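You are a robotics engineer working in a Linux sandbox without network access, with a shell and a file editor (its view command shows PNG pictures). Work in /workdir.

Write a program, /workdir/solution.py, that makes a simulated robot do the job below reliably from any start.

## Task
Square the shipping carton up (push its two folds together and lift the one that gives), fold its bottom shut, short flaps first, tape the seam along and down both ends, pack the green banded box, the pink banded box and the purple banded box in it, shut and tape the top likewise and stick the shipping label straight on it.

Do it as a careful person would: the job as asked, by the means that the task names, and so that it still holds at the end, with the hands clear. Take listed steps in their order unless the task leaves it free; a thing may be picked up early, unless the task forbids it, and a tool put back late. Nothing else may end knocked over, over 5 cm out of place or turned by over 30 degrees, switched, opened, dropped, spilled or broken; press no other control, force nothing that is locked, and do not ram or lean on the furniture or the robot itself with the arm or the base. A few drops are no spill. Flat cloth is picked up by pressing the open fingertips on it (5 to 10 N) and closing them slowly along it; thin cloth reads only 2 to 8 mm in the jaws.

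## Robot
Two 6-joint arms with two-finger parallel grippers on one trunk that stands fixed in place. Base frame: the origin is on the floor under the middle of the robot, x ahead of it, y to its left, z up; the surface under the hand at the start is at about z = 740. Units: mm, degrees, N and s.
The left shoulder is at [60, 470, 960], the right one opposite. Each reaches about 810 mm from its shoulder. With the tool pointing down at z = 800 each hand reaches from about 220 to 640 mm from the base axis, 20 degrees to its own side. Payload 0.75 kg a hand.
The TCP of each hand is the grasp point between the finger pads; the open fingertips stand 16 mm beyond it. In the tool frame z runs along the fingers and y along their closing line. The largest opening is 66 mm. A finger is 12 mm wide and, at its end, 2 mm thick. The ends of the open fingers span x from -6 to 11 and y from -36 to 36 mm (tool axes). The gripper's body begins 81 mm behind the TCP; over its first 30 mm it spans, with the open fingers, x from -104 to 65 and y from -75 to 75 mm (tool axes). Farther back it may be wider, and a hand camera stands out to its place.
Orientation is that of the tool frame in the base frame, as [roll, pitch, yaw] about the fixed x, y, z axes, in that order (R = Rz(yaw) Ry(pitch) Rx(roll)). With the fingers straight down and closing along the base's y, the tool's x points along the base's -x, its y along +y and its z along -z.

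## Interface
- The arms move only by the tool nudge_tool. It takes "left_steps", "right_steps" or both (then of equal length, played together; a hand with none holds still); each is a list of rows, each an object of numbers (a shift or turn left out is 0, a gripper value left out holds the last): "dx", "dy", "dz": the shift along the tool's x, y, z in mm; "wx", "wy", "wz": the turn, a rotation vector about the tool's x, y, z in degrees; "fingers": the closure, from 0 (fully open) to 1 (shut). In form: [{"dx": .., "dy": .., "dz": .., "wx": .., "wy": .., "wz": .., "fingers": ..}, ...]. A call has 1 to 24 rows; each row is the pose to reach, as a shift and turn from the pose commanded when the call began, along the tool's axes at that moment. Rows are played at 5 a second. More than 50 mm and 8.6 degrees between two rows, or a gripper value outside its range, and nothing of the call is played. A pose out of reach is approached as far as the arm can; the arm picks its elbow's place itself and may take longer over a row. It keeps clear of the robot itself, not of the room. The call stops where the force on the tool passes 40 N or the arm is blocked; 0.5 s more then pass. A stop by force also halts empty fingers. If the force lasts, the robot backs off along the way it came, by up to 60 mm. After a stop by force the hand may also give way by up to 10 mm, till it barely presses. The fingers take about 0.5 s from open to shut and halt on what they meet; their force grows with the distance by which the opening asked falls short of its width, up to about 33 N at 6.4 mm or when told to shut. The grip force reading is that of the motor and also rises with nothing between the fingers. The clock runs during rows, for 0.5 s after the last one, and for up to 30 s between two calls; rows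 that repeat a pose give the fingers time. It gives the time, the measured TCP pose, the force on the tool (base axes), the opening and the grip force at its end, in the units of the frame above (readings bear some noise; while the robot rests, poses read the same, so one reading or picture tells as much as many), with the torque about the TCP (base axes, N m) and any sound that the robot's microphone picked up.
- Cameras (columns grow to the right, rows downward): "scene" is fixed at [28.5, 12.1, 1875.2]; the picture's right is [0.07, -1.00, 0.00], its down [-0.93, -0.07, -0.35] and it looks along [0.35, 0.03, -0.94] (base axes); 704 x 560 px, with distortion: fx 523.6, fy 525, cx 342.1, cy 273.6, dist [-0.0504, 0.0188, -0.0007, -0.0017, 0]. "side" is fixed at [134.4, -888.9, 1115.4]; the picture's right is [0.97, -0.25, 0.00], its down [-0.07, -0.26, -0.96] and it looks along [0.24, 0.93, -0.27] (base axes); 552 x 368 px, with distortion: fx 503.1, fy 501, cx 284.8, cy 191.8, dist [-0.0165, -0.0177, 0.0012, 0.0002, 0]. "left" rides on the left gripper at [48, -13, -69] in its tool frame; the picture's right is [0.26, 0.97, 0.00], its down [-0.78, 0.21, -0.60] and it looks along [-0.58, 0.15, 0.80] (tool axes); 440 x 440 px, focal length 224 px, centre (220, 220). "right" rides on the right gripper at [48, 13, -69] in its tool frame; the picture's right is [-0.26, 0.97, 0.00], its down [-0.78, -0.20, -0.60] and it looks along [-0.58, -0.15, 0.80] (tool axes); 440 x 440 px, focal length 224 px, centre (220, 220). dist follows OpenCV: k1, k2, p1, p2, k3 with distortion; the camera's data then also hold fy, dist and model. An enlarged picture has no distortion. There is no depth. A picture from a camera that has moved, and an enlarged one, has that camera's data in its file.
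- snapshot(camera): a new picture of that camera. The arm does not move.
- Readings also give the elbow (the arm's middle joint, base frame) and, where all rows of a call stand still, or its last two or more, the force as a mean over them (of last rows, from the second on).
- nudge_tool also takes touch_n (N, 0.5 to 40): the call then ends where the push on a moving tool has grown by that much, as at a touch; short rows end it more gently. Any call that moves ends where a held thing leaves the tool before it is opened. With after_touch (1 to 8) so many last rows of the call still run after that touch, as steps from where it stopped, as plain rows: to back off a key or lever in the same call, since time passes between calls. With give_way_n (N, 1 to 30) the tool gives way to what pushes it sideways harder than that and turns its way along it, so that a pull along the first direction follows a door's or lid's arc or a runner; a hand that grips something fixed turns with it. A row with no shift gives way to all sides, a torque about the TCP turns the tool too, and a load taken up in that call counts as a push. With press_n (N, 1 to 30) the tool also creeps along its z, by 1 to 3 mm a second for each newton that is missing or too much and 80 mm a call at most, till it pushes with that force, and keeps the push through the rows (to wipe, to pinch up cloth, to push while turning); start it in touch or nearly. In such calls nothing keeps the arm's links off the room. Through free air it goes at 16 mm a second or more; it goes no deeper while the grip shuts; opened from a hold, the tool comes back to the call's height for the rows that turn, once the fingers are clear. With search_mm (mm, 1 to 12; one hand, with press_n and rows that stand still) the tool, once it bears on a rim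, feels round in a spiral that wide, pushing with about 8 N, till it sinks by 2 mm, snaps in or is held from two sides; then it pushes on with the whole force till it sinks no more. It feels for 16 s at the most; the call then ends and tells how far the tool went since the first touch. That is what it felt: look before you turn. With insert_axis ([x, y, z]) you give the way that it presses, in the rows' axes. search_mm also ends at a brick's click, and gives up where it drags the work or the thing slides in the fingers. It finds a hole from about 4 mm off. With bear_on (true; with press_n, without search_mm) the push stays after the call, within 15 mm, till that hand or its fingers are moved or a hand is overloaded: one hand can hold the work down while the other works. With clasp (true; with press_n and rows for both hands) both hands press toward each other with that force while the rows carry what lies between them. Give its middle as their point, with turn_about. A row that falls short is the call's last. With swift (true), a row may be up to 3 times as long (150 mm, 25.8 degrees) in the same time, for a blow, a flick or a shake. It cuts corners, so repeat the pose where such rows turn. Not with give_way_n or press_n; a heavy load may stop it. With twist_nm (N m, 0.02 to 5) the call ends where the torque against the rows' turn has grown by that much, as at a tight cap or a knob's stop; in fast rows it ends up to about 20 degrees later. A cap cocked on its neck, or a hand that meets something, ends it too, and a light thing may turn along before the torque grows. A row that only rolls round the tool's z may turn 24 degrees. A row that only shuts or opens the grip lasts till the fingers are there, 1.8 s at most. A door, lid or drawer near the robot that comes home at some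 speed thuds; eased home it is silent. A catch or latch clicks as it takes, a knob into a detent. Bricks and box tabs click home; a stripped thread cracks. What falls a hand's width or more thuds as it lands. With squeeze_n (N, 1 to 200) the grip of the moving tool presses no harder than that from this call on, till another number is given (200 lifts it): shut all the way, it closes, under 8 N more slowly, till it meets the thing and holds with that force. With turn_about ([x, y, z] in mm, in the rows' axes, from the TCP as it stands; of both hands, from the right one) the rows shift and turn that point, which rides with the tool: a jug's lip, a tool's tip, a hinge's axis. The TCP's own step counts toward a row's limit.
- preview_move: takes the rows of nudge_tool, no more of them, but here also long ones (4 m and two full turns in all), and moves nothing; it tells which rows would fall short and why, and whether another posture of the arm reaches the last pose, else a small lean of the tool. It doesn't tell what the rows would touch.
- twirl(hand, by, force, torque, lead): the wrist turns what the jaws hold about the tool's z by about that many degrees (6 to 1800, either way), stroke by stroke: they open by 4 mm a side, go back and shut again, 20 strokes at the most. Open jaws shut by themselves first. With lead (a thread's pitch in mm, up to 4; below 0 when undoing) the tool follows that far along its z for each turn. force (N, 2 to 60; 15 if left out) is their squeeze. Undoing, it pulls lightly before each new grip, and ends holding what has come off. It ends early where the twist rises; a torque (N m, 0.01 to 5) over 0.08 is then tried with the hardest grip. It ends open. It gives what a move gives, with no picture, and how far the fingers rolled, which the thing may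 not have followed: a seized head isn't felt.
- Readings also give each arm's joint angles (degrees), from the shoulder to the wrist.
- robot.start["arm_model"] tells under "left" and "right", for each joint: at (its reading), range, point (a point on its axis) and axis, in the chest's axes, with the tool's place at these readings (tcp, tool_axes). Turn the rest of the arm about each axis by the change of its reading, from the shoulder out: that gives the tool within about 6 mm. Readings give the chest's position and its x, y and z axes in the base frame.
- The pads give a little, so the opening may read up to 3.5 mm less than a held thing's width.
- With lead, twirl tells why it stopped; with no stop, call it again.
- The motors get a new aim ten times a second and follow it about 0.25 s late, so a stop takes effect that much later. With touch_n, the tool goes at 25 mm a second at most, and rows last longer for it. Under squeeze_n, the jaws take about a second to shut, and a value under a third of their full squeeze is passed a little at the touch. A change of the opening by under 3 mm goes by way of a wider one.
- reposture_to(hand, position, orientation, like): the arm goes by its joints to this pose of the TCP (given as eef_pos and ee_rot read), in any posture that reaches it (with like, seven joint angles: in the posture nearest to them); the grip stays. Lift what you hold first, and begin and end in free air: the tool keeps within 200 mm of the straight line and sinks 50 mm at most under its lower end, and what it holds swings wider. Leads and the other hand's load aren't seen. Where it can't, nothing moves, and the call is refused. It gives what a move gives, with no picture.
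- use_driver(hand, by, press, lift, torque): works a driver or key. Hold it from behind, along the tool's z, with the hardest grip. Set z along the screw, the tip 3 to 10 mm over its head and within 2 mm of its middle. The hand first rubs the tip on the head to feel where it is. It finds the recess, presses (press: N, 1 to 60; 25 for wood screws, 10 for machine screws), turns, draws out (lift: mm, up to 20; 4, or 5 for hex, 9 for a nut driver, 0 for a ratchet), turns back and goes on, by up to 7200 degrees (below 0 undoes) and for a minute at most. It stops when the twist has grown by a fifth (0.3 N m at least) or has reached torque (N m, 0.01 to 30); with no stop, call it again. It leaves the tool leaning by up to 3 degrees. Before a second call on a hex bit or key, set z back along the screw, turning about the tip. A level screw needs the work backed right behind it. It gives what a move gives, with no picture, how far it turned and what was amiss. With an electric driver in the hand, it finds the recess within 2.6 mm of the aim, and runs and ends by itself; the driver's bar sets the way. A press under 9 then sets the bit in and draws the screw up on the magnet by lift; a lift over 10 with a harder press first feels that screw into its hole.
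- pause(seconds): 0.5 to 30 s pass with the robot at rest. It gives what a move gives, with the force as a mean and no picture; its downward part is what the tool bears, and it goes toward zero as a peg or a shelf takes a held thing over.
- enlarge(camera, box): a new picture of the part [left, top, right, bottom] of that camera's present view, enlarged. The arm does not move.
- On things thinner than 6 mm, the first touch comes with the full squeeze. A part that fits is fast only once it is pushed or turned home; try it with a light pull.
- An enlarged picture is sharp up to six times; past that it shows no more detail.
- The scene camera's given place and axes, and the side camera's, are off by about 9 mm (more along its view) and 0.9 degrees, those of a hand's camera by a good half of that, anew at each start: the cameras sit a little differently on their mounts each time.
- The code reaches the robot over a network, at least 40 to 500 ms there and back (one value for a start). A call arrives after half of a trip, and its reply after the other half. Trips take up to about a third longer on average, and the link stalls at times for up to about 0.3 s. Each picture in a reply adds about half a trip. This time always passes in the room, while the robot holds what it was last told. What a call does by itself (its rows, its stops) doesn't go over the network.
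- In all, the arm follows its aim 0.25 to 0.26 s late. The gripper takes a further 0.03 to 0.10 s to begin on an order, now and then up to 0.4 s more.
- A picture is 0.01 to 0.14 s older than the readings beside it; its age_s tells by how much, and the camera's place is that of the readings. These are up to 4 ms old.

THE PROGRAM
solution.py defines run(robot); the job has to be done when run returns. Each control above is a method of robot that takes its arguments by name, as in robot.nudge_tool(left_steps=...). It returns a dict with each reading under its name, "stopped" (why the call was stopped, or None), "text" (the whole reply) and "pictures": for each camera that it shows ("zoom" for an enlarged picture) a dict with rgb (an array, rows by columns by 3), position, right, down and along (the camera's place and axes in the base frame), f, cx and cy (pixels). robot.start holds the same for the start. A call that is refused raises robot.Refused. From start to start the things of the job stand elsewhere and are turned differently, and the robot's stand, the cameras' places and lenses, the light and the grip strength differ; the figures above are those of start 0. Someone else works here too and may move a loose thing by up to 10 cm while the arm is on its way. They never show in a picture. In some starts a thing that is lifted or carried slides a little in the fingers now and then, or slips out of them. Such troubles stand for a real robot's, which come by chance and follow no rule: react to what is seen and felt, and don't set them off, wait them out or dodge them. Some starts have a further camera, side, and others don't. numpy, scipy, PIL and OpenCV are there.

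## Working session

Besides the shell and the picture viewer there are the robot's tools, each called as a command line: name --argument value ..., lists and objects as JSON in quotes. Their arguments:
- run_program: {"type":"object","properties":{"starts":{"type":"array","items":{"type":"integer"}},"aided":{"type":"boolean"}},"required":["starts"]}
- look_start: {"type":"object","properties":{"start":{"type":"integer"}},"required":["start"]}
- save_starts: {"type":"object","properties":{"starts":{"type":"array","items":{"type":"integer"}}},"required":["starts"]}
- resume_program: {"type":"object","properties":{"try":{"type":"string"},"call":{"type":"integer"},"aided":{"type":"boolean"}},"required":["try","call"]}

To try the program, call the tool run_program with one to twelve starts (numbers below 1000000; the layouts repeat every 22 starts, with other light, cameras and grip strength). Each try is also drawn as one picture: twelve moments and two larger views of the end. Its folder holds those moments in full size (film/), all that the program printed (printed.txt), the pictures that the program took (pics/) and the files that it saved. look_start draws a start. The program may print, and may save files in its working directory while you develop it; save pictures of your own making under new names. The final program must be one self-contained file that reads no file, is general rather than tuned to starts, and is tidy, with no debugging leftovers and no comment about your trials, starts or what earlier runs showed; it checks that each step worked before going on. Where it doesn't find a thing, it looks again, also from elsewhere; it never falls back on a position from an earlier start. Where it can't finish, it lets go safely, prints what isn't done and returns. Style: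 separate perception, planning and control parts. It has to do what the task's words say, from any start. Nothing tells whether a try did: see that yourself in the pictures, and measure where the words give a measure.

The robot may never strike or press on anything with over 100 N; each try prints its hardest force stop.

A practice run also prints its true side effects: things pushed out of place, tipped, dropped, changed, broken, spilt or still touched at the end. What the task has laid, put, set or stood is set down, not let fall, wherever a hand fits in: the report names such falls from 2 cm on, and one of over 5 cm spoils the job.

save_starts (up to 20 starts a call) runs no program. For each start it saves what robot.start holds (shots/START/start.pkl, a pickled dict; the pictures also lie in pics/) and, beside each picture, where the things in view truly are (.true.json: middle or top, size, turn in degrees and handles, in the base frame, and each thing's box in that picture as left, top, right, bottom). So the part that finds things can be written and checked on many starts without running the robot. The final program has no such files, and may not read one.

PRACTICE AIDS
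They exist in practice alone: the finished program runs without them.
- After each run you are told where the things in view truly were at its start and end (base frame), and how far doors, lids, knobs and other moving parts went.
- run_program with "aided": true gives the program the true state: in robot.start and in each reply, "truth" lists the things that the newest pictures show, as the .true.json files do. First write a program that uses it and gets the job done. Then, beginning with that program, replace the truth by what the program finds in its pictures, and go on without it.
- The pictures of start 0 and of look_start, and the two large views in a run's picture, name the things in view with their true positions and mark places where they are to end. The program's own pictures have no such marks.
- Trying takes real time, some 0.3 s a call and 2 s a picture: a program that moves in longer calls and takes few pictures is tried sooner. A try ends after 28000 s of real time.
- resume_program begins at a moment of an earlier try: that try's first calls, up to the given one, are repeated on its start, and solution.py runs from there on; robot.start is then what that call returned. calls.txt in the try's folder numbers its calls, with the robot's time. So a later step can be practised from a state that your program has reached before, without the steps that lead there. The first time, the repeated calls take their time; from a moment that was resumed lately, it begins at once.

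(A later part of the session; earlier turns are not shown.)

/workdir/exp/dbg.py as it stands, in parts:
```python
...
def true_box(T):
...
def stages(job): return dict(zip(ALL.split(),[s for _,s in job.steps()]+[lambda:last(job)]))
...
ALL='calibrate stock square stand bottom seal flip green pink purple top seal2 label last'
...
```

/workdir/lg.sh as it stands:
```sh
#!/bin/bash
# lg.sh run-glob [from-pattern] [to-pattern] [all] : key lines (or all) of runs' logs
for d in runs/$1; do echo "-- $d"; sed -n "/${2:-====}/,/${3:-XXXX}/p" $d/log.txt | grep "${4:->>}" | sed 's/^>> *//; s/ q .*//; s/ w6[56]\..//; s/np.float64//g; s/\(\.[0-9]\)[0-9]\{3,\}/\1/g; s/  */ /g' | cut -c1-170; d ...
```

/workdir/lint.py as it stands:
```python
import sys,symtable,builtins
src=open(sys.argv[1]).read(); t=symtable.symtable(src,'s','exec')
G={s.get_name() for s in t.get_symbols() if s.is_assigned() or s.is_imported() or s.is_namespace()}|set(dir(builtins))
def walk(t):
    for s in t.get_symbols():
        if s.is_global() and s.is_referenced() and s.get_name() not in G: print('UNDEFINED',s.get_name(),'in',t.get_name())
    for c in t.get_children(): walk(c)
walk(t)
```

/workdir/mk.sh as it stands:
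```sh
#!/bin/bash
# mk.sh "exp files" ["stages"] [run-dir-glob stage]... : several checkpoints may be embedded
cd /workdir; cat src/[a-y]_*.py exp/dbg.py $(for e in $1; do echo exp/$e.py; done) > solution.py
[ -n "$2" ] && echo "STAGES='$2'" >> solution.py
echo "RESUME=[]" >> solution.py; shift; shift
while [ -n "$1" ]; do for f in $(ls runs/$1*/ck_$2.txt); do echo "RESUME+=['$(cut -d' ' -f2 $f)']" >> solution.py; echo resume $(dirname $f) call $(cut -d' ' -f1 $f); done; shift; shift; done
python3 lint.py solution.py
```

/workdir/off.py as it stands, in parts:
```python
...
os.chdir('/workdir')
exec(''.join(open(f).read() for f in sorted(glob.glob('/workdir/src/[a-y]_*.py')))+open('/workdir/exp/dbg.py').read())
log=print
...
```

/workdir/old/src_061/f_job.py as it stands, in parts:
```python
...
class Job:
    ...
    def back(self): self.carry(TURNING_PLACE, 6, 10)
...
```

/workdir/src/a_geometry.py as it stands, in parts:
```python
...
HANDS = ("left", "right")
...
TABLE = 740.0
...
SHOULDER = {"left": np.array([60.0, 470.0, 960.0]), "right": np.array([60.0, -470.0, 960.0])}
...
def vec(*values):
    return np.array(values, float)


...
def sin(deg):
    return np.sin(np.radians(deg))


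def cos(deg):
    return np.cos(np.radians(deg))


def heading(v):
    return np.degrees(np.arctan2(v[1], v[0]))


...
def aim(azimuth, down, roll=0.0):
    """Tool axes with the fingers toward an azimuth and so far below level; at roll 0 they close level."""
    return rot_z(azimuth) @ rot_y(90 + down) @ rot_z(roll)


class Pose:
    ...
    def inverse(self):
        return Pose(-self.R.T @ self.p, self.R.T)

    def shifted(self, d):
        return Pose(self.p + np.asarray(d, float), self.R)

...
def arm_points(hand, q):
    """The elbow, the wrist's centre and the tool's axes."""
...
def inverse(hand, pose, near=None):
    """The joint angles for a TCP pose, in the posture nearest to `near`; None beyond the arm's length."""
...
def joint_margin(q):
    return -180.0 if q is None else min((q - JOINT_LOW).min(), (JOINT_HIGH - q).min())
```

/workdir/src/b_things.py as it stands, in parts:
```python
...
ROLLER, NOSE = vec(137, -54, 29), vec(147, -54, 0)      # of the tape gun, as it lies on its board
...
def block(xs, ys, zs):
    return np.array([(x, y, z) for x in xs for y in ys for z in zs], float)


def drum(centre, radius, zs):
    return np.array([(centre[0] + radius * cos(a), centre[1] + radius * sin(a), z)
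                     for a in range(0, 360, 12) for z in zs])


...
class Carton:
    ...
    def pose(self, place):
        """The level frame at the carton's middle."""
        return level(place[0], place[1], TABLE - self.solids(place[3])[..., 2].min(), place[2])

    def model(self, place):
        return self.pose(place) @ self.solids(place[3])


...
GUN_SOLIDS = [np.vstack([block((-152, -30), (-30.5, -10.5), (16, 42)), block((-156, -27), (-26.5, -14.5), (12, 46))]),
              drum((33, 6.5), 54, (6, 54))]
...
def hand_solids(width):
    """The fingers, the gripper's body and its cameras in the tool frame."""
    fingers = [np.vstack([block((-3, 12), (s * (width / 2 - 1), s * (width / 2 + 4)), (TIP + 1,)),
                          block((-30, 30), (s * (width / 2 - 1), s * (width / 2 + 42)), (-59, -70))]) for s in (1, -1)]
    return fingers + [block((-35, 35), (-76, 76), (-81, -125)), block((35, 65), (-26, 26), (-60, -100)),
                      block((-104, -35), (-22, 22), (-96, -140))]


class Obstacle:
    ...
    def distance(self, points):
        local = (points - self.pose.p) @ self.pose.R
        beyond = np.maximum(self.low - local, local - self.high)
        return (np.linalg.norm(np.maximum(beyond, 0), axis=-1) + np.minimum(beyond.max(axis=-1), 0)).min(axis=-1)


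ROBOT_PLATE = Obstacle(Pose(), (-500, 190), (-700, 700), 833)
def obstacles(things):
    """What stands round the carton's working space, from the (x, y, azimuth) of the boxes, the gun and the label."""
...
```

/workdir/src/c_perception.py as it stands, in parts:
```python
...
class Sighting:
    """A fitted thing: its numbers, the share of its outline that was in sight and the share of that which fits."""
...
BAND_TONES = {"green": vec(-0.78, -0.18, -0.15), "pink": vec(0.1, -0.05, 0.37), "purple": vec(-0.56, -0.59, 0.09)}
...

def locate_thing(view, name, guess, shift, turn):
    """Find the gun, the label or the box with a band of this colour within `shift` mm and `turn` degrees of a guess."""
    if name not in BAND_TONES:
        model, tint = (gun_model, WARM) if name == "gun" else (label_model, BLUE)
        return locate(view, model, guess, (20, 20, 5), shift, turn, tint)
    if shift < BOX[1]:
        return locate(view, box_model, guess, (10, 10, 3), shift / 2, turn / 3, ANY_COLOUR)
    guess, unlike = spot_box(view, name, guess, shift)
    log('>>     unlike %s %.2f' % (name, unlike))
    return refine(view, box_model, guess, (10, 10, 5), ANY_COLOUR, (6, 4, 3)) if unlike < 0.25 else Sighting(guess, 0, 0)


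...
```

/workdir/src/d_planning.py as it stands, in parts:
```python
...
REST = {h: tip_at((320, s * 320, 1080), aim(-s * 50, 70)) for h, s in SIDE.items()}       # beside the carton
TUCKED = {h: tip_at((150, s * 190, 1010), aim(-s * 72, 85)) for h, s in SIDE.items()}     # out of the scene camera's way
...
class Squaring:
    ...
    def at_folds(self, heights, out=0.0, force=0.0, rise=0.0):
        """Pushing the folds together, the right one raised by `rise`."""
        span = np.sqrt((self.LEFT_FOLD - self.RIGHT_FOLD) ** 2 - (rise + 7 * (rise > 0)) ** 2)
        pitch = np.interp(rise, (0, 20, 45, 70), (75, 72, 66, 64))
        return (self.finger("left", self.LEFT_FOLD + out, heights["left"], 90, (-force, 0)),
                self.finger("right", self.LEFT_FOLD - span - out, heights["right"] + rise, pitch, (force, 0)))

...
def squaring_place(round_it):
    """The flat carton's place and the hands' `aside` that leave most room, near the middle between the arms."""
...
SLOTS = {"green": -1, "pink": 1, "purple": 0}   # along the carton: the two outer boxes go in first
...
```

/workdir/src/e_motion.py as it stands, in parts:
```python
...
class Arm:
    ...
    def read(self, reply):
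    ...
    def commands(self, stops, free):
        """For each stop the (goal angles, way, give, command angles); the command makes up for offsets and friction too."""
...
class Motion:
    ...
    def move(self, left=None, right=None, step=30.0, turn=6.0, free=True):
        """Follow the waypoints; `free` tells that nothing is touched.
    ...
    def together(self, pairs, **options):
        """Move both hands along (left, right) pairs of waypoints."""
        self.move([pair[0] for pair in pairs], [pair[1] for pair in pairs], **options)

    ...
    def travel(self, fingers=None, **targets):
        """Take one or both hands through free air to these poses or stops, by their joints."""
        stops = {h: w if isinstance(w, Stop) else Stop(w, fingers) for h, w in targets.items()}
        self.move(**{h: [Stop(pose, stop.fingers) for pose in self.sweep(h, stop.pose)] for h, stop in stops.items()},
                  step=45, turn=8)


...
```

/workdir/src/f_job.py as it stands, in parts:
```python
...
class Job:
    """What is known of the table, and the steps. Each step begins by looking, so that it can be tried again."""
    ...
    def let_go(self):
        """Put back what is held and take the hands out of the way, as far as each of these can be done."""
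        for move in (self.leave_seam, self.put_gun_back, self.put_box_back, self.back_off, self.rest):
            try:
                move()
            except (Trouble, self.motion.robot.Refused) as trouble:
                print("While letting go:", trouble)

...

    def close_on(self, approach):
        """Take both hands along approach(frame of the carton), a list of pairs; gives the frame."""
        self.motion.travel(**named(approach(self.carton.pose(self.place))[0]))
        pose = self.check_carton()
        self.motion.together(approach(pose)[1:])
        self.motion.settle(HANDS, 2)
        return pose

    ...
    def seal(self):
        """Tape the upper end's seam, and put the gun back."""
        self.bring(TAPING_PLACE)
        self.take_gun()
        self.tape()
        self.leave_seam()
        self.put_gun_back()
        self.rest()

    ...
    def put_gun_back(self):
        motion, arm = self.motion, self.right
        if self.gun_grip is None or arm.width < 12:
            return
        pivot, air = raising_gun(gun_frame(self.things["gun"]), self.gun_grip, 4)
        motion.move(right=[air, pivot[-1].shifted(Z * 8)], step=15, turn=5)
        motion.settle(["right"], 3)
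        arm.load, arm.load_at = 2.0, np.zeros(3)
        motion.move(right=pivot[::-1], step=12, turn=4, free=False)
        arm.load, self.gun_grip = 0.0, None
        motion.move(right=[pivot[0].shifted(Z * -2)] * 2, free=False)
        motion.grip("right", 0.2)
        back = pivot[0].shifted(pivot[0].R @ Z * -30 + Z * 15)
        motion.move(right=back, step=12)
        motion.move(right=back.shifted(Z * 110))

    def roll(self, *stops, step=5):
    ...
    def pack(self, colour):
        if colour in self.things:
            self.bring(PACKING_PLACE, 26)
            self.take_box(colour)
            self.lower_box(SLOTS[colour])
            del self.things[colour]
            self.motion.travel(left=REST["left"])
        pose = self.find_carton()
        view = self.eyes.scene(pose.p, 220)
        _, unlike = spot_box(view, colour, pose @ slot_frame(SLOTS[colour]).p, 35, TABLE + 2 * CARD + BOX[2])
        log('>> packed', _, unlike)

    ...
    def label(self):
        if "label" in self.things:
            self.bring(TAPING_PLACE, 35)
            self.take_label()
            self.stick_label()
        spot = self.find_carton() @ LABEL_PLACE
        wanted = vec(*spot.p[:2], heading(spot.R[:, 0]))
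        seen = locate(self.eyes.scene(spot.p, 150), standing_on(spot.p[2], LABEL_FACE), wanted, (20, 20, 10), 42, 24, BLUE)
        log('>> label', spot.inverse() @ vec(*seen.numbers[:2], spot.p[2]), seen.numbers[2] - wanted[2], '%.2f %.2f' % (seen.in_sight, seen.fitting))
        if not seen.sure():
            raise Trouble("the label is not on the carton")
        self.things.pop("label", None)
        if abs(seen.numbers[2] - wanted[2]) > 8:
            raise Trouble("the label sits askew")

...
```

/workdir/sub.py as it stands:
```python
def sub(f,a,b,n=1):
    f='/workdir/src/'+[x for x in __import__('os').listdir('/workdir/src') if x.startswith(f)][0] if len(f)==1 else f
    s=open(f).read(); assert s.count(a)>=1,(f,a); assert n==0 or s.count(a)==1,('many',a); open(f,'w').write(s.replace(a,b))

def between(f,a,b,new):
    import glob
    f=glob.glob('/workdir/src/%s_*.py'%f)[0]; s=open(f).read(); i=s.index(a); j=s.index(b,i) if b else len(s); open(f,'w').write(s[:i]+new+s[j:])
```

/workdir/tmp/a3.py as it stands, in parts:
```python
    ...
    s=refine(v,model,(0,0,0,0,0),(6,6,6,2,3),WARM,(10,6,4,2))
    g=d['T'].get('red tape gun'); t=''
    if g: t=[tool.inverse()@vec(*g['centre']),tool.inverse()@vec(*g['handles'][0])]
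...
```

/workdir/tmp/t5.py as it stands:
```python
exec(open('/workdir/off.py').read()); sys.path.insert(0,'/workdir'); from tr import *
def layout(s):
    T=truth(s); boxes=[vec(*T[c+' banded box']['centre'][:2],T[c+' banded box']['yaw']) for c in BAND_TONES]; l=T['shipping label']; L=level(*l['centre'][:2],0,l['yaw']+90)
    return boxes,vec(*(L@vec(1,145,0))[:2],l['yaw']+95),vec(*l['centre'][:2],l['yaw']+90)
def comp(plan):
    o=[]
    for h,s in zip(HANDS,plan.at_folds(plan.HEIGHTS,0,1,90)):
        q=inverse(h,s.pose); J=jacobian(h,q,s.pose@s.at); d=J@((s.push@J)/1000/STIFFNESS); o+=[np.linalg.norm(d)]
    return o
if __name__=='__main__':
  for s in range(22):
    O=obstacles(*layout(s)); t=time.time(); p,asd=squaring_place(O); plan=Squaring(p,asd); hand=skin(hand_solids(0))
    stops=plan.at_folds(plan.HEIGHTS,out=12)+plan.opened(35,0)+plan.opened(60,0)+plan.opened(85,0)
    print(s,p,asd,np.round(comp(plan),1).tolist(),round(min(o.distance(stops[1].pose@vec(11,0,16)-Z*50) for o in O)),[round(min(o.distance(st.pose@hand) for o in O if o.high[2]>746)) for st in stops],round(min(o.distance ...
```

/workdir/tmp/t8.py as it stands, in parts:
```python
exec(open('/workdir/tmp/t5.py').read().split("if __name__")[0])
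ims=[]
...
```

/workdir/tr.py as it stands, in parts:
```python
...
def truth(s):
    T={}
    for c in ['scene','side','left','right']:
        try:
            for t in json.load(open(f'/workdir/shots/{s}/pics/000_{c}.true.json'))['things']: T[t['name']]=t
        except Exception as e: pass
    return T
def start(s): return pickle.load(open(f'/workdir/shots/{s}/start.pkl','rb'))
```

```bash
cd /workdir && cat > dry.py <<'EOF'
# offline reach / clearance check of the whole job for the 22 layouts:  [N=stages] [KICK=stage] python3 dry.py [layouts] 
exec(open('/workdir/tmp/t5.py').read().split("if __name__")[0])
from scipy.spatial import cKDTree
log=lambda *a:None
def dense(solids,n=3):
    o=[]
    for s in solids:
        for t in np.linspace(0,.5,n): o.append((s[:,None]*t+s[None]*(1-t)).reshape(-1,3))
    return np.unique(np.vstack(o).round(),axis=0)
HS={}
def hand_pts(w):
    w=round(w/6)*6
    if w not in HS: HS[w]=dense(hand_solids(w),2)
    return HS[w]
def boxdist(P,c):
    o=c[0]; A=np.array([c[4]-o,c[2]-o,c[1]-o]); L=np.linalg.norm(A,axis=1); l=(P-o)@(A/L[:,None]).T; b=np.maximum(-l,l-L)
    return (np.linalg.norm(np.maximum(b,0),axis=1)+np.minimum(b.max(1),0)).min()
class Fake:
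    Refused=Exception
    def __init__(s,st): s.start=st
spot_box=lambda v,c,p,*a:(vec(*p[:2],0),0.0)
locate=lambda v,m,g,*a:Sighting(g,1,1)
def dry(s,todo,kick=None):
    st=start(s); T=truth(s); T2={k.replace('shipping ','').replace('carton ',''):v for k,v in T.items()}; K,_=true_box(T2); b,g,l=layout(s)
    if 'red tape gun' in T: g=vec(*T['red tape gun']['centre'][:2],T['red tape gun']['yaw'])
    job=Job(Fake(st)); m=job.motion; job.place=vec(*K.p[:2],heading(K.R[:,0]),2); job.things=dict(zip(BAND_TONES,b),gun=g,label=l)
    job.squaring_spot,job.aside=squaring_place(obstacles(job.things))
    worst={}
    def note(k,v,lim):
        k=(NOW[0],k)
        if v<lim and v<worst.get(k,(1e9,))[0]: worst[k]=(v,line())
    def frames():
        f=sys._getframe()
        while f:
            if f.f_locals.get('self') is job: yield f
            f=f.f_back
    def line():
        for f in frames():
            if f.f_code.co_name not in('rest','close_on','home_in','roll'): return f.f_code.co_name+': '+SRC[f.f_lineno-1].strip()[:60]
        return ''
    def play(rows,free):
        plans={h:m.arms[h].commands(r,free) for h,r in rows.items()}; m.sounds+=['rip']*4
        fn={f.f_code.co_name for f in frames()}
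        things=dict(job.things,label=l)
        for c in BAND_TONES:
            if c==NOW[0] and (job.held_box or 'take_box' in fn or 'lower_box' in fn): things.pop(c,None)
        O=obstacles(things); n=2*(len(things)-2); names=['box']*(n//2)+['boxboard']*(n//2)+['gun']*5+['board','plate']
        if job.gun_grip is not None or fn&{'take_gun','put_gun_back'}: O,names=O[:n]+O[-2:],names[:n]+names[-2:]
        C=job.carton.model(job.place) if free and 'stick_label' not in fn else []
        for k in range(len(next(iter(rows.values())))):
            for h in rows:
                a=m.arms[h]; q=plans[h][k][0]; a.angles=q.copy(); a.goal_angles=q; a.aim=rows[h][k]; a.way=plans[h][k][1]
                if a.aim.fingers is not None: a.width=66*(1-a.aim.fingers)
                note(h[0]+' margin',joint_margin(q),5); note(h[0]+' q5',abs(q[4]),13); note(h[0]+' slack',606-np.linalg.norm(arm_points(h,q)[1]-SHOULDER[h]),20)
            P={h:m.arms[h].pose@hand_pts(m.arms[h].width) for h in HANDS}
            F={}
            for h in HANDS:
                e,w,R=arm_points(h,m.arms[h].angles); F[h]=np.vstack([np.linspace(e,w,8),np.linspace(w,w+90*R[:,2],3)])
            note('hands',cKDTree(P['left']).query(P['right'])[0].min(),12)
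            note('arms',min(cKDTree(np.vstack([P[h],F[h]])).query(F[o])[0].min() for h,o in(HANDS,HANDS[::-1])),65)
            for h in rows:
                Q=P[h]
                if h=='right' and job.gun_grip is not None:
                    G=m.right.pose@job.gun_grip.inverse(); Gp=G@np.vstack([dense(GUN_SOLIDS[:1],2),GUN_SOLIDS[1],drum(ROLLER,13,(4,54))]); Q=np.vstack([Q,Gp]) if free else Q
                    note('gun-left',cKDTree(P['left']).query(Gp)[0].min(),10); note('gun-plate',ROBOT_PLATE.distance(Gp),8)
                if job.held_box and h=='left' and free: Q=np.vstack([Q,m.left.pose@job.held_box[1].inverse()@dense([block((-73,73),(-28,28),(0,108))],3)])
                for nm,o in zip(names,O): note(h[0]+' '+nm,min(o.distance(Q),o.distance(F[h])-35),5 if o.high[2]>746 else 0)
                if len(C): note(h[0]+' carton',min(min(boxdist(Q,c),boxdist(F[h],c)-35) for c in C),6)
                note(h[0]+' wall',620-Q[:,1].max(),0); note(h[0]+' table',Q[:,2].min()-TABLE,-1)
        return True
    m.play=play; m.settle=lambda *a:None; m.wait=lambda s:None; m.reply=dict(m.reply)
    def grip(h,f):
        a=m.arms[h]; a.width=66*(1-f)
        if f==1 and 'seal' in NOW[0]: a.width=22
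        if f==1 and NOW[0] in SLOTS: a.width=54
        return a.width
    m.grip=grip
    def sight(*a):
        if job.place[3]>80: job.place[3]=90
        return Sighting(job.place,1,1)
    job.sight_carton=sight; job.eyes.hand=job.eyes.scene=lambda *a:None; job.check_box=lambda:job.held_box[1]
    globals()['locate_thing']=lambda v,n,*a:Sighting(job.things[n],1,1)
    for k in DRY: setattr(job,k,partial(DRY[k],job))
    def raise_fold(plan,w): m.together([plan.at_folds(w,9),plan.at_folds(w,0),plan.at_folds(w,0,12,70)],step=10,free=False); return 'open'
    job.raise_fold=raise_fold; NOW[0]='start'; m.travel(0,**REST); m.travel(0,**TUCKED); m.travel(0,**REST); S=stages(job)
    for f in todo:
        NOW[0]=f
        if kick and kick[0]==f:
            new=job.place+kick[1]; rim=np.vstack(job.carton.model(new))*[1,1,0]+[0,0,741]; rim=dense([x*[1,1,0]+[0,0,741] for x in job.carton.model(new)],2)
            if min(o.distance(rim) for o in obstacles(job.things))<0: return {}
            job.place=new; worst.clear()
        try: S[f]()
        except Trouble as e: worst[(f,'TROUBLE '+str(e)[:26])]=(0,str(e)[26:]+' '+[t.name+':'+SRC[t.lineno-1].strip()[:50] for t in __import__('traceback').extract_tb(e.__traceback__) if t.name in Job.__dict__ and t.name not in('close_on','roll')][-1]); break
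        if kick and kick[0]==f: break
    return worst
DRY={}
SRC=''.join(open(f).read() for f in sorted(glob.glob('/workdir/src/[a-y]_*.py'))).split('\n')
def one(s):
    k=os.environ.get('KICK'); kick=None
    if k: a=s*137.5; kick=(k,vec(100*cos(a),100*sin(a),0,0))
    return dry(s%22,ALL.split()[2:-1][:int(os.environ.get('N',99))],kick)
if __name__=='__main__':
    import multiprocessing as mp
    L=[int(a) for a in sys.argv[1:]] or range(22); A={}
    for s,w in zip(L,mp.Pool(2).map(one,L,1)):
        for k,v in w.items(): A.setdefault(k,[]).append((round(v[0]),s,v[1]))
    order=['start']+ALL.split()
    for k in sorted(A,key=lambda k:(order.index(k[0]),k[1])): v=sorted(A[k]); print(*k,'n%d'%len(v),' '.join('%d@%d'%x[:2] for x in v[:4]),'|',v[0][2])
EOF
export OMP_NUM_THREADS=1; time python3 dry.py
```

```text
start r slack n9 2@4 4@3 6@7 6@14 | 
square l box n3 0@8 0@20 4@3 | open_sleeve: self.close_on(lambda _: [Squaring(self.place, self.aside).at
square r board n2 -3@8 -1@3 | open_sleeve: outcome = self.raise_fold(plan, wanted)
square r gun n1 4@17 | open_sleeve: met = motion.bear(**named(plan.beside_folds(8)))
bottom l carton n22 5@0 5@1 5@2 5@3 | crease_longs: motion.together([shifted(clear, along * 150 + Z * 30, along 
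bottom r carton n22 5@0 5@1 5@2 5@3 | crease_longs: motion.together([shifted(clear, along * 150 + Z * 30, along 
seal r plate n5 -7@10 1@5 3@8 3@20 | put_gun_back: motion.move(right=back, step=12)
seal r q5 n3 8@20 10@10 12@1 | take_gun: motion.move(right=(gun @ GUN_GRIP).shifted(Z * 50))
green l carton n22 -2@0 -2@1 -2@2 -2@3 | lower_box: motion.move(left=[back, back.shifted(Z * 120)], step=12)
pink l carton n22 -2@0 -2@1 -2@2 -2@3 | lower_box: motion.move(left=[back, back.shifted(Z * 120)], step=12)
purple l carton n22 -2@0 -2@1 -2@2 -2@3 | lower_box: motion.move(left=[back, back.shifted(Z * 120)], step=12)
purple l slack n1 19@0 | take_box: motion.move(left=grasp.shifted((Z - grasp.R @ Y * grasp.R[2,
purple l wall n1 -5@19 | take_box: place = self.home_in("left", colour, lambda place: Stop(over
top l carton n22 -1@0 -1@1 -1@2 -1@3 | crease_longs: motion.together([shifted(clear, along * 150 + Z * 30, along 
top r carton n22 -1@0 -1@1 -1@2 -1@3 | crease_longs: motion.together([shifted(clear, along * 150 + Z * 30, along 
seal2 gun-plate n22 5@0 5@1 5@2 5@3 | leave_seam: self.roll(off, rolling(pose, self.gun_grip, x, 120, np.inter
seal2 l q5 n22 13@0 13@1 13@2 13@3 | carry: motion.together([carrying(pose.toward(end, t), force, lift=l
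seal2 r plate n5 -7@10 1@5 3@8 3@20 | put_gun_back: motion.move(right=back, step=12)
seal2 r q5 n3 8@20 10@10 12@1 | take_gun: motion.move(right=(gun @ GUN_GRIP).shifted(Z * 50))
label r plate n6 2@5 2@13 4@3 4@7 | take_label: motion.move(right=before)
real	4m55.273s
user	9m31.749s
sys	0m8.640s
```

```bash
cd /workdir && cat > tmp/e1.py <<'EOF'
from sub import *
sub('f','''        back = pivot[0].shifted(pivot[0].R @ Z * -30 + Z * 15)
        motion.move(right=back, step=12)
        motion.move(right=back.shifted(Z * 110))
''','''        motion.move(right=[pivot[0].shifted(Z * 40), pivot[0].shifted(Z * 150)], step=15)
''')
EOF
PYTHONPATH=. python3 tmp/e1.py && ./mk.sh "" && cat > sm.sh <<'EOF'
#!/bin/bash
# sm.sh run-glob : compact summary
for d in runs/$1; do echo "-- $d"; grep ">>" $d/log.txt | sed 's/^>> *//; s/np.float64//g; s/\(\.[0-9][0-9]\)[0-9]\{3,\}/\1/g; s/  */ /g; s/\[ /[/g' | awk '/^====/{st=$2; next} /TROUBLE|SETBACK|!!|NOTE|^label|^packed|rise .*(18|20) /{printf "%s: %s\n", st, substr($0,1,110)}' | grep -v "${2:-XXXX}"; done
EOF
```

```text
(no output)
```

run_program --starts '[30,42,47,54]' --aided true

```text
start 30: the program ran to its end; ended at 1117 s after 485 calls; force stops 0; side effects: none; picture: runs/062_start30/film.png
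truly, at the start (base frame, mm): shipping carton middle [378.0, 106.0, 742.0], turned -77.0 degrees; green banded box middle [373.0, 530.0, 800.0], turned 168.0 degrees; shipping carton inside top [321.0, 93.0, 826.0], turned -77.0 degrees; pink banded box middle [356.0, 431.0, 800.0], turned 170.0 degrees; purple banded box middle [339.0, 333.0, 800.0], turned 172.0 degrees; shipping label middle [399.0, -409.0, 821.0], turned -91.0 degrees; shipping carton back bottom flap middle [311.0, -78.0, 751.0], turned to -0.0 degrees (shut 90.0, open 0.0); shipping carton back wall middle [415.0, -54.0, 751.0], turned to 178.0 degrees (shut 90.0, open 0.0); goods board middle [356.0, 431.0, 743.0], turned 170.0 degrees; shipping carton front bottom flap middle [274.0, 82.0, 742.0], turned to 0.0 degrees (shut 90.0, open 0.0); shipping carton back top flap middle [519.0, -30.0, 751.0], turned to 0.0 degrees (shut 90.0, open 0.0); shipping carton left bottom flap middle [269.0, 120.0, 749.0], turned to 0.0 degrees (shut 90.0, open 0.0); shipping carton left wall middle [369.0, 143.0, 749.0], turned to 2.0 degrees (shut 90.0, open 0.0); shipping carton front top flap middle [481.0, 130.0, 742.0], turned to 0.0 degrees (shut 90.0, open 0.0); red tape gun middle [400.0, -267.0, 775.0], turned 4.0 degrees; shipping carton left top flap middle [469.0, 166.0, 749.0], turned to 0.0 degrees (shut 90.0, open 0.0)
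truly, at the end (base frame, mm): shipping carton middle [407.0, 40.0, 806.0], turned -37.0 degrees; green banded box middle [424.0, -74.0, 801.0], turned -126.0 degrees; shipping carton inside top [357.0, -28.0, 748.0], turned -37.0 degrees; pink banded box middle [285.0, 25.0, 801.0], turned -128.0 degrees; purple banded box middle [353.0, -24.0, 797.0], turned -126.0 degrees; shipping label middle [341.0, -68.0, 873.0], turned 54.0 degrees; label feeder middle [426.0, -410.0, 783.0], turned -91.0 degrees; red tape gun middle [406.0, -261.0, 775.0], turned 4.0 degrees; shipping carton back top flap middle [331.0, -61.0, 871.0], turned to 90.0 degrees (shut 90.0, open 0.0); shipping carton right top flap middle [421.0, -75.0, 867.0], turned to 89.8 degrees (shut 90.0, open 0.0); tape gun board middle [416.0, -340.0, 743.0], turned -91.0 degrees; goods board middle [356.0, 431.0, 743.0], turned 170.0 degrees; shipping carton left top flap middle [292.0, 20.0, 867.0], turned to 89.8 degrees (shut 90.0, open 0.0); shipping carton back wall middle [306.0, -95.0, 806.0], turned to 89.7 degrees (shut 90.0, open 0.0); shipping carton front top flap middle [382.0, 6.0, 871.0], turned to 90.1 degrees (shut 90.0, open 0.0); shipping carton right wall middle [454.0, -100.0, 806.0], turned to 90.3 degrees (shut 90.0, open 0.0)
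truly, parts that move: shipping carton back bottom flap turns from 90 (shut) to 0 (open) degrees: -0 at the start, -0.8 to 90.4 on the way, 90 at the end; shipping carton back wall turns from 90 (shut) to 0 (open) degrees: 178 at the start, 45 to 178 on the way, 89.7 at the end; shipping carton front bottom flap turns from 90 (shut) to 0 (open) degrees: 0 at the start, -0.9 to 90.3 on the way, 90 at the end; shipping carton back top flap turns from 90 (shut) to 0 (open) degrees: 0 at the start, -1.5 to 90.3 on the way, 90 at the end; shipping carton left bottom flap turns from 90 (shut) to 0 (open) degrees: 0 at the start, 0 to 149.3 on the way, 89.7 at the end; shipping carton left wall turns from 90 (shut) to 0 (open) degrees: 2 at the start, 2 to 135 on the way, 90.3 at the end; shipping carton front top flap turns from 90 (shut) to 0 (open) degrees: 0 at the start, -1.3 to 90.3 on the way, 90.1 at the end; shipping carton left top flap turns from 90 (shut) to 0 (open) degrees: 0 at the start, 0 to 100.1 on the way, 89.8 at the end

start 42: the program ran to its end; ended at 1128 s after 499 calls; force stops 1, the hardest at 40 N; side effects: none; picture: runs/062_start42/film.png
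truly, at the start (base frame, mm): shipping carton middle [412.0, 102.0, 742.0], turned -80.0 degrees; green banded box middle [566.0, 355.0, 800.0], turned 83.0 degrees; shipping carton inside top [354.0, 92.0, 826.0], turned -80.0 degrees; pink banded box middle [466.0, 363.0, 800.0], turned 85.0 degrees; purple banded box middle [366.0, 371.0, 800.0], turned 87.0 degrees; shipping label middle [433.0, -405.0, 821.0], turned -76.0 degrees; goods board middle [466.0, 363.0, 743.0], turned 85.0 degrees; shipping carton back bottom flap middle [336.0, -79.0, 752.0], turned to 0.0 degrees (shut 90.0, open 0.0); shipping carton left wall middle [405.0, 139.0, 749.0], turned to 2.0 degrees (shut 90.0, open 0.0); shipping carton right bottom flap middle [347.0, -115.0, 745.0], turned to -0.0 degrees (shut 90.0, open 0.0); shipping carton left top flap middle [506.0, 158.0, 749.0], turned to 0.0 degrees (shut 90.0, open 0.0); shipping carton front bottom flap middle [307.0, 83.0, 742.0], turned to 0.0 degrees (shut 90.0, open 0.0); shipping carton back wall middle [441.0, -60.0, 752.0], turned to 178.0 degrees (shut 90.0, open 0.0); shipping carton left bottom flap middle [304.0, 121.0, 749.0], turned to 0.0 degrees (shut 90.0, open 0.0); shipping carton front top flap middle [517.0, 121.0, 742.0], turned to 0.0 degrees (shut 90.0, open 0.0); red tape gun middle [397.0, -268.0, 775.0], turned 19.0 degrees
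truly, at the end (base frame, mm): shipping carton middle [404.0, 41.0, 806.0], turned -37.0 degrees; green banded box middle [419.0, -70.0, 801.0], turned -126.0 degrees; shipping carton inside top [354.0, -27.0, 748.0], turned -37.0 degrees; pink banded box middle [282.0, 28.0, 801.0], turned -127.0 degrees; purple banded box middle [351.0, -26.0, 797.0], turned -127.0 degrees; shipping label middle [340.0, -66.0, 873.0], turned 53.0 degrees; red tape gun middle [389.0, -256.0, 775.0], turned 9.0 degrees; shipping carton back top flap middle [328.0, -61.0, 871.0], turned to 89.9 degrees (shut 90.0, open 0.0); label feeder middle [458.0, -399.0, 783.0], turned -76.0 degrees; shipping carton right top flap middle [418.0, -75.0, 867.0], turned to 89.8 degrees (shut 90.0, open 0.0); tape gun board middle [430.0, -334.0, 743.0], turned -76.0 degrees; shipping carton back wall middle [303.0, -94.0, 806.0], turned to 90.0 degrees (shut 90.0, open 0.0); shipping carton left top flap middle [290.0, 21.0, 867.0], turned to 89.8 degrees (shut 90.0, open 0.0); goods board middle [466.0, 363.0, 743.0], turned 85.0 degrees; shipping carton right wall middle [451.0, -100.0, 806.0], turned to 90.0 degrees (shut 90.0, open 0.0); shipping carton front top flap middle [379.0, 7.0, 871.0], turned to 90.0 degrees (shut 90.0, open 0.0)
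truly, parts that move: shipping carton back bottom flap turns from 90 (shut) to 0 (open) degrees: 0 at the start, 0 to 90.6 on the way, 90 at the end; shipping carton left wall turns from 90 (shut) to 0 (open) degrees: 2 at the start, 2 to 135 on the way, 90 at the end; shipping carton right bottom flap turns from 90 (shut) to 0 (open) degrees: -0 at the start, -0 to 151.4 on the way, 89.7 at the end; shipping carton left top flap turns from 90 (shut) to 0 (open) degrees: 0 at the start, 0 to 100.2 on the way, 89.8 at the end; shipping carton front bottom flap turns from 90 (shut) to 0 (open) degrees: 0 at the start, 0 to 90.6 on the way, 90 at the end; shipping carton back wall turns from 90 (shut) to 0 (open) degrees: 178 at the start, 45 to 178 on the way, 90 at the end; shipping carton left bottom flap turns from 90 (shut) to 0 (open) degrees: 0 at the start, 0 to 155.4 on the way, 89.7 at the end; shipping carton front top flap turns from 90 (shut) to 0 (open) degrees: 0 at the start, -0.7 to 90.3 on the way, 90 at the end

start 47: the program ran to its end; ended at 84 s after 21 calls; force stops 0; side effects: none; picture: runs/062_start47/film.png
truly, at the start (base frame, mm): shipping carton middle [418.0, 101.0, 742.0], turned -97.0 degrees; green banded box middle [569.0, 420.0, 800.0], turned 103.0 degrees; shipping carton inside top [360.0, 108.0, 826.0], turned -97.0 degrees; pink banded box middle [472.0, 394.0, 800.0], turned 105.0 degrees; purple banded box middle [376.0, 368.0, 800.0], turned 107.0 degrees; shipping label middle [397.0, -402.0, 821.0], turned -97.0 degrees; shipping carton back wall middle [398.0, -63.0, 751.0], turned to 178.0 degrees (shut 90.0, open 0.0); shipping carton back bottom flap middle [292.0, -49.0, 751.0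], turned to 0.0 degrees (shut 90.0, open 0.0); shipping carton right wall middle [393.0, -100.0, 745.0], turned to 2.0 degrees (shut 90.0, open 0.0); shipping carton right bottom flap middle [291.0, -87.0, 745.0], turned to -0.0 degrees (shut 90.0, open 0.0); shipping carton back top flap middle [503.0, -76.0, 751.0], turned to 0.0 degrees (shut 90.0, open 0.0); shipping carton front bottom flap middle [313.0, 114.0, 742.0], turned to 0.0 degrees (shut 90.0, open 0.0); red tape gun middle [413.0, -260.0, 775.0], turned -2.0 degrees; goods board middle [472.0, 394.0, 743.0], turned 105.0 degrees; shipping carton left wall middle [423.0, 138.0, 749.0], turned to 2.0 degrees (shut 90.0, open 0.0); shipping carton left bottom flap middle [321.0, 151.0, 749.0], turned to 0.0 degrees (shut 90.0, open 0.0)
truly, at the end (base frame, mm): shipping carton middle [418.0, 101.0, 742.0], turned -97.0 degrees; green banded box middle [569.0, 420.0, 800.0], turned 103.0 degrees; shipping carton inside top [360.0, 108.0, 826.0], turned -97.0 degrees; pink banded box middle [472.0, 394.0, 800.0], turned 105.0 degrees; purple banded box middle [376.0, 368.0, 800.0], turned 107.0 degrees; shipping label middle [397.0, -402.0, 821.0], turned -97.0 degrees; label feeder middle [423.0, -405.0, 783.0], turned -97.0 degrees; red tape gun middle [413.0, -260.0, 775.0], turned -2.0 degrees; tape gun board middle [420.0, -334.0, 743.0], turned -97.0 degrees; shipping carton left bottom flap middle [321.0, 151.0, 749.0], turned to 0.0 degrees (shut 90.0, open 0.0); goods board middle [472.0, 394.0, 743.0], turned 105.0 degrees; shipping carton left wall middle [423.0, 138.0, 749.0], turned to 2.0 degrees (shut 90.0, open 0.0); shipping carton front bottom flap middle [313.0, 114.0, 742.0], turned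 to 0.0 degrees (shut 90.0, open 0.0); shipping carton right wall middle [393.0, -100.0, 745.0], turned to 2.0 degrees (shut 90.0, open 0.0); shipping carton right bottom flap middle [291.0, -87.0, 745.0], turned to -0.0 degrees (shut 90.0, open 0.0); shipping carton back wall middle [398.0, -63.0, 751.0], turned to 178.0 degrees (shut 90.0, open 0.0)
truly, parts that move: shipping carton back wall turns from 90 (shut) to 0 (open) degrees: 178 at the start, 178 to 178 on the way, 178 at the end; shipping carton back bottom flap turns from 90 (shut) to 0 (open) degrees: 0 at the start, 0 to 0 on the way, 0 at the end; shipping carton right wall turns from 90 (shut) to 0 (open) degrees: 2 at the start, 2 to 2 on the way, 2 at the end; shipping carton right bottom flap turns from 90 (shut) to 0 (open) degrees: -0 at the start, -0 to -0 on the way, -0 at the end; shipping carton back top flap turns from 90 (shut) to 0 (open) degrees: 0 at the start, 0 to 0 on the way, 0 at the end; shipping carton front bottom flap turns from 90 (shut) to 0 (open) degrees: 0 at the start, 0 to 0 on the way, 0 at the end; shipping carton left wall turns from 90 (shut) to 0 (open) degrees: 2 at the start, 2 to 2 on the way, 2 at the end; shipping carton left bottom flap turns from 90 (shut) to 0 (open) degrees: 0 at the start, 0 to 0 on the way, 0 at the end
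TROUBLE in calibrate the flat carton is not to be seen

start 54: the program ran to its end; ended at 1282 s after 545 calls; force stops 0; side effects: none; picture: runs/062_start54/film.png
truly, at the start (base frame, mm): green banded box middle [584.0, 498.0, 800.0], turned 110.0 degrees; shipping carton inside top [388.0, 186.0, 826.0], turned -114.0 degrees; pink banded box middle [491.0, 460.0, 800.0], turned 112.0 degrees; purple banded box middle [399.0, 422.0, 800.0], turned 114.0 degrees; shipping label middle [412.0, -403.0, 821.0], turned -77.0 degrees; label feeder middle [437.0, -398.0, 783.0], turned -77.0 degrees; tape gun board middle [410.0, -332.0, 743.0], turned -77.0 degrees; red tape gun middle [378.0, -265.0, 775.0], turned 18.0 degrees; shipping carton left bottom flap middle [363.0, 239.0, 749.0], turned to 0.0 degrees (shut 90.0, open 0.0); shipping carton front bottom flap middle [344.0, 206.0, 742.0], turned to 0.0 degrees (shut 90.0, open 0.0); shipping carton left wall middle [457.0, 196.0, 749.0], turned to 2.0 degrees (shut 90.0, open 0.0); goods board middle [491.0, 460.0, 743.0], turned 112.0 degrees; shipping carton back bottom flap middle [276.0, 56.0, 751.0], turned to 0.0 degrees (shut 90.0, open 0.0); shipping carton left top flap middle [550.0, 154.0, 749.0], turned to 0.0 degrees (shut 90.0, open 0.0)
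truly, at the end (base frame, mm): shipping carton middle [402.0, 40.0, 806.0], turned -40.0 degrees; green banded box middle [413.0, -78.0, 801.0], turned -130.0 degrees; shipping carton inside top [348.0, -25.0, 748.0], turned -40.0 degrees; pink banded box middle [285.0, 29.0, 801.0], turned -129.0 degrees; purple banded box middle [348.0, -26.0, 797.0], turned -131.0 degrees; shipping label middle [412.0, -404.0, 821.0], turned -77.0 degrees; red tape gun middle [394.0, -277.0, 775.0], turned 6.0 degrees; label feeder middle [437.0, -398.0, 783.0], turned -77.0 degrees; shipping carton back top flap middle [325.0, -61.0, 871.0], turned to 90.1 degrees (shut 90.0, open 0.0); shipping carton right top flap middle [410.0, -80.0, 867.0], turned to 90.0 degrees (shut 90.0, open 0.0); tape gun board middle [410.0, -332.0, 743.0], turned -77.0 degrees; shipping carton left top flap middle [290.0, 26.0, 867.0], turned to 90.0 degrees (shut 90.0, open 0.0); shipping carton back wall middle [298.0, -93.0, 806.0], turned to 92.3 degrees (shut 90.0, open 0.0); shipping carton front top flap middle [375.0, 8.0, 871.0], turned to 90.3 degrees (shut 90.0, open 0.0); shipping carton right wall middle [443.0, -106.0, 806.0], turned to 87.7 degrees (shut 90.0, open 0.0); shipping carton left wall middle [257.0, 52.0, 806.0], turned to 87.7 degrees (shut 90.0, open 0.0)
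truly, parts that move: shipping carton left bottom flap turns from 90 (shut) to 0 (open) degrees: 0 at the start, 0 to 152.2 on the way, 89.7 at the end; shipping carton front bottom flap turns from 90 (shut) to 0 (open) degrees: 0 at the start, -1.4 to 90.4 on the way, 90 at the end; shipping carton left wall turns from 90 (shut) to 0 (open) degrees: 2 at the start, 2 to 135 on the way, 87.7 at the end; shipping carton back bottom flap turns from 90 (shut) to 0 (open) degrees: 0 at the start, -1.5 to 90.5 on the way, 90 at the end; shipping carton left top flap turns from 90 (shut) to 0 (open) degrees: 0 at the start, 0 to 99.7 on the way, 90 at the end; shipping carton front top flap turns from 90 (shut) to 0 (open) degrees: 0 at the start, -0.3 to 90.3 on the way, 90.3 at the end; shipping carton back wall turns from 90 (shut) to 0 (open) degrees: 178 at the start, 45 to 178 on the way, 92.3 at the end; shipping carton right bottom flap turns from 90 (shut) to 0 (open) degrees: -0 at the start, -0 to 156.4 on the way, 89.7 at the end
TROUBLE in seal2 the right arm cannot reach [114. 181. 946.]
```

```bash
cd /workdir; ./sm.sh '062*'; ./lg.sh '062_start47'; ./lg.sh '062_start54' 'seal2' | cut -c1-150
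```

```text
-- runs/062_start30
square: rise 20 9 span 410.9
square: rise 90 18 span 388.4
green: packed [365.4 16.4 0. ] 0.06
pink: packed [361.3 181.6 6. ] 0.14
purple: packed [360.9 101.6 0. ] 0.14
label: label width 1.6
label: label [-11.3 -0.8 0. ] 0.31 1.00 1.00
-- runs/062_start42
square: rise 20 9 span 408.3
square: rise 90 18 span 403.9
green: packed [362.4 14.5 0. ] 0.06
pink: packed [359.3 185. 0. ] 0.07
purple: packed [358.2 95. 0. ] 0.07
seal2: !! #426 ['stopped in row 7 (right hand): the force on the tool passed its limit at 40 N (the readings are from
label: label width 0.1
label: label [-11.7 -2.2 0. ] 0.43 1.00 1.00
-- runs/062_start47
calibrate: SETBACK the flat carton is not to be seen
calibrate: SETBACK the flat carton is not to be seen
calibrate: SETBACK the flat carton is not to be seen
calibrate: TROUBLE the flat carton is not to be seen
-- runs/062_start54
square: rise 20 9 span 410.1
green: packed [355.9 12.2 0. ] 0.06
pink: packed [360.3 177.4 0. ] 0.05
purple: packed [358.1 92.5 0. ] 0.05
seal2: SETBACK the right arm cannot reach [117. 180. 951.]
seal2: SETBACK the right arm cannot reach [116. 181. 951.]
seal2: SETBACK the right arm cannot reach [114. 181. 946.]
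seal2: TROUBLE the right arm cannot reach [114. 181. 946.]
-- runs/062_start47
==== calibrate #0 t0
#2 true [408. 19. 746.7] az 82.8 up [ 99 -12 0] th 2 
#4 true [408. 19.1 746.8] az 82.8 up [ 99 -13 0] th 2 
SETBACK the flat carton is not to be seen
#9 true [408. 19. 746.7] az 82.8 up [ 99 -12 0] th 2 
#11 true [408. 19.1 746.8] az 82.8 up [ 99 -13 0] th 2 
SETBACK the flat carton is not to be seen
#16 true [408. 19. 746.7] az 82.8 up [ 99 -12 0] th 2 
#18 true [408. 19.1 746.8] az 82.8 up [ 99 -13 0] th 2 
SETBACK the flat carton is not to be seen
TROUBLE the flat carton is not to be seen
-- runs/062_start54
==== seal2 #351 t806
#352 true [357.4 89.1 806.1] az 87.8 up [ 0 0 100] th 88 leB=90 baT=53 frT=53 leT=89 riT=89
seen [360.6 93.3 88.1 87. ] 1.00 0.98
#354 true [357.5 89. 806.1] az 87.8 up [ 0 0 100] th 88 leB=90 riB=90 baT=53 frT=53 leT=89 riT=89
seen [360.7 93.4 88.1 86.8] 1.00 0.96
#364 true [351.9 -28.4 806.2] az 139.8 up [ 0 0 100] th 88 baT=53 frT=52 leT=89 riT=89
seen [355.5 -24.4 140.5 88.5] 1.00 0.95
homed [ 388.7 -256. 18.2] [ 390.7 -258.8 9. ] 0.99 0.85
homed [ 390.7 -258.8 9. ] [ 391.5 -258.6 9.3] 0.98 0.85
homed [ 391.5 -258.6 9.3] [ 392.1 -259.1 8.8] 0.88 0.91
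gun width 21.6 33.2
#376 true [351.9 -28.3 806.2] az 139.8 up [ 0 0 100] th 88 baB=90 riB=90 baT=53 frT=52 riT=89
seen [355.6 -24.5 140.5 88.5] 1.00 0.95
#379 true [352. -28.4 806.2] az 139.8 up [ 0 0 100] th 88 frB=90 leB=90 baT=53 frT=52 leT=89 riT=89
seen [355.6 -23.3 140. 87.6] 0.60 0.97
top 4.8
tape -1 58 out -1 [ 1. 5.5 -11.6] 21.7 rr
tape 0 -55 out 0 [-11. 5.5 -0.5] 21.7 r
tape 0 -55 out -1 [-12.6 4.8 -0.6] 22.3 rrr
tape 0 0 out -2 [-14.2 0.6 0. ] 22.2 rrr
tape 0 56 out -2 [-17.6 -0.2 -0.7] 22.2 rr
tape 0 112 out -3 [-19.3 1.2 -3.8] 22.1 rr
SETBACK the right arm cannot reach [117. 180. 951.]
#425 true [351. -27.5 806.2] az 139.8 up [ 0 0 100] th 88 baT=90 frT=90 leT=90 riT=90
seen [355.8 -23.5 140.7 88.1] 1.00 0.95
homed [ 392.1 -259.1 8.8] [ 392.7 -262.2 8.3] 0.97 0.81
homed [ 392.7 -262.2 8.3] [ 393.5 -263.2 8.1] 0.87 0.94
gun width 21.7 32.7
#438 true [351. -27.5 806.3] az 139.8 up [ 0 0 100] th 88 baB=90 riB=90 baT=90 frT=90 riT=90
seen [355.8 -23.3 140.4 87.8] 1.00 0.91
#441 true [351. -27.5 806.2] az 139.8 up [ 0 0 100] th 88 frB=90 leB=90 baT=90 frT=90 leT=90 riT=90
seen [355.2 -22.6 140.1 87.6] 0.64 0.90
top 4.6
tape -1 58 out -3 [ 1. 4. -10.3] 21.8 rr
tape 0 -55 out -2 [-9.4 5.1 -0.3] 21.8 r
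tape 0 -55 out -2 [-12.5 6. -0.3] 22.0 rrr
tape 0 0 out -3 [-14. 1.3 0.2] 21.8 rrr
tape 0 56 out -2 [-19.4 -0.2 -1. ] 21.7 rr
tape 0 112 out -3 [-21.3 0.4 -2.5] 22.2 rr
SETBACK the right arm cannot reach [116. 181. 951.]
#486 true [351. -27.5 806.2] az 139.8 up [ 0 0 100] th 88 baT=90 frT=90 leT=90 riT=90
seen [355.3 -23.5 140.7 88.3] 1.00 0.95
homed [ 393.5 -263.2 8.1] [ 401.4 -265.4 7.6] 0.99 0.82
homed [ 401.4 -265.4 7.6] [ 402. -264.6 7.6] 0.86 0.89
gun width 21.7 32.7
#497 true [351. -27.5 806.3] az 139.8 up [ 0 0 100] th 88 baB=90 riB=90 baT=90 frT=90 riT=90
seen [355.5 -23.3 140.3 87.9] 1.00 0.93
#500 true [350.9 -27.5 806.2] az 139.8 up [ 0 0 100] th 88 frB=90 leB=90 baT=90 frT=90 leT=90 riT=90
seen [354.8 -22.4 140.2 87.5] 0.63 0.93
top 4.5
tape -1 58 out -1 [ 0.7 3.4 -9.1] 21.8 rr
tape 0 -55 out 0 [-10.1 3.9 -0.6] 21.8 r
tape 0 -55 out -1 [-11. 5.5 -0.4] 22.1 rrr
tape 0 0 out -1 [-13.5 1.4 0.2] 21.7 rrr
tape 0 56 out -1 [-19.6 0.9 -0.6] 21.6 rr
tape 0 112 out -2 [-21.4 1.5 -3.6] 22.4 rr
SETBACK the right arm cannot reach [114. 181. 946.]
TROUBLE the right arm cannot reach [114. 181. 946.]
```

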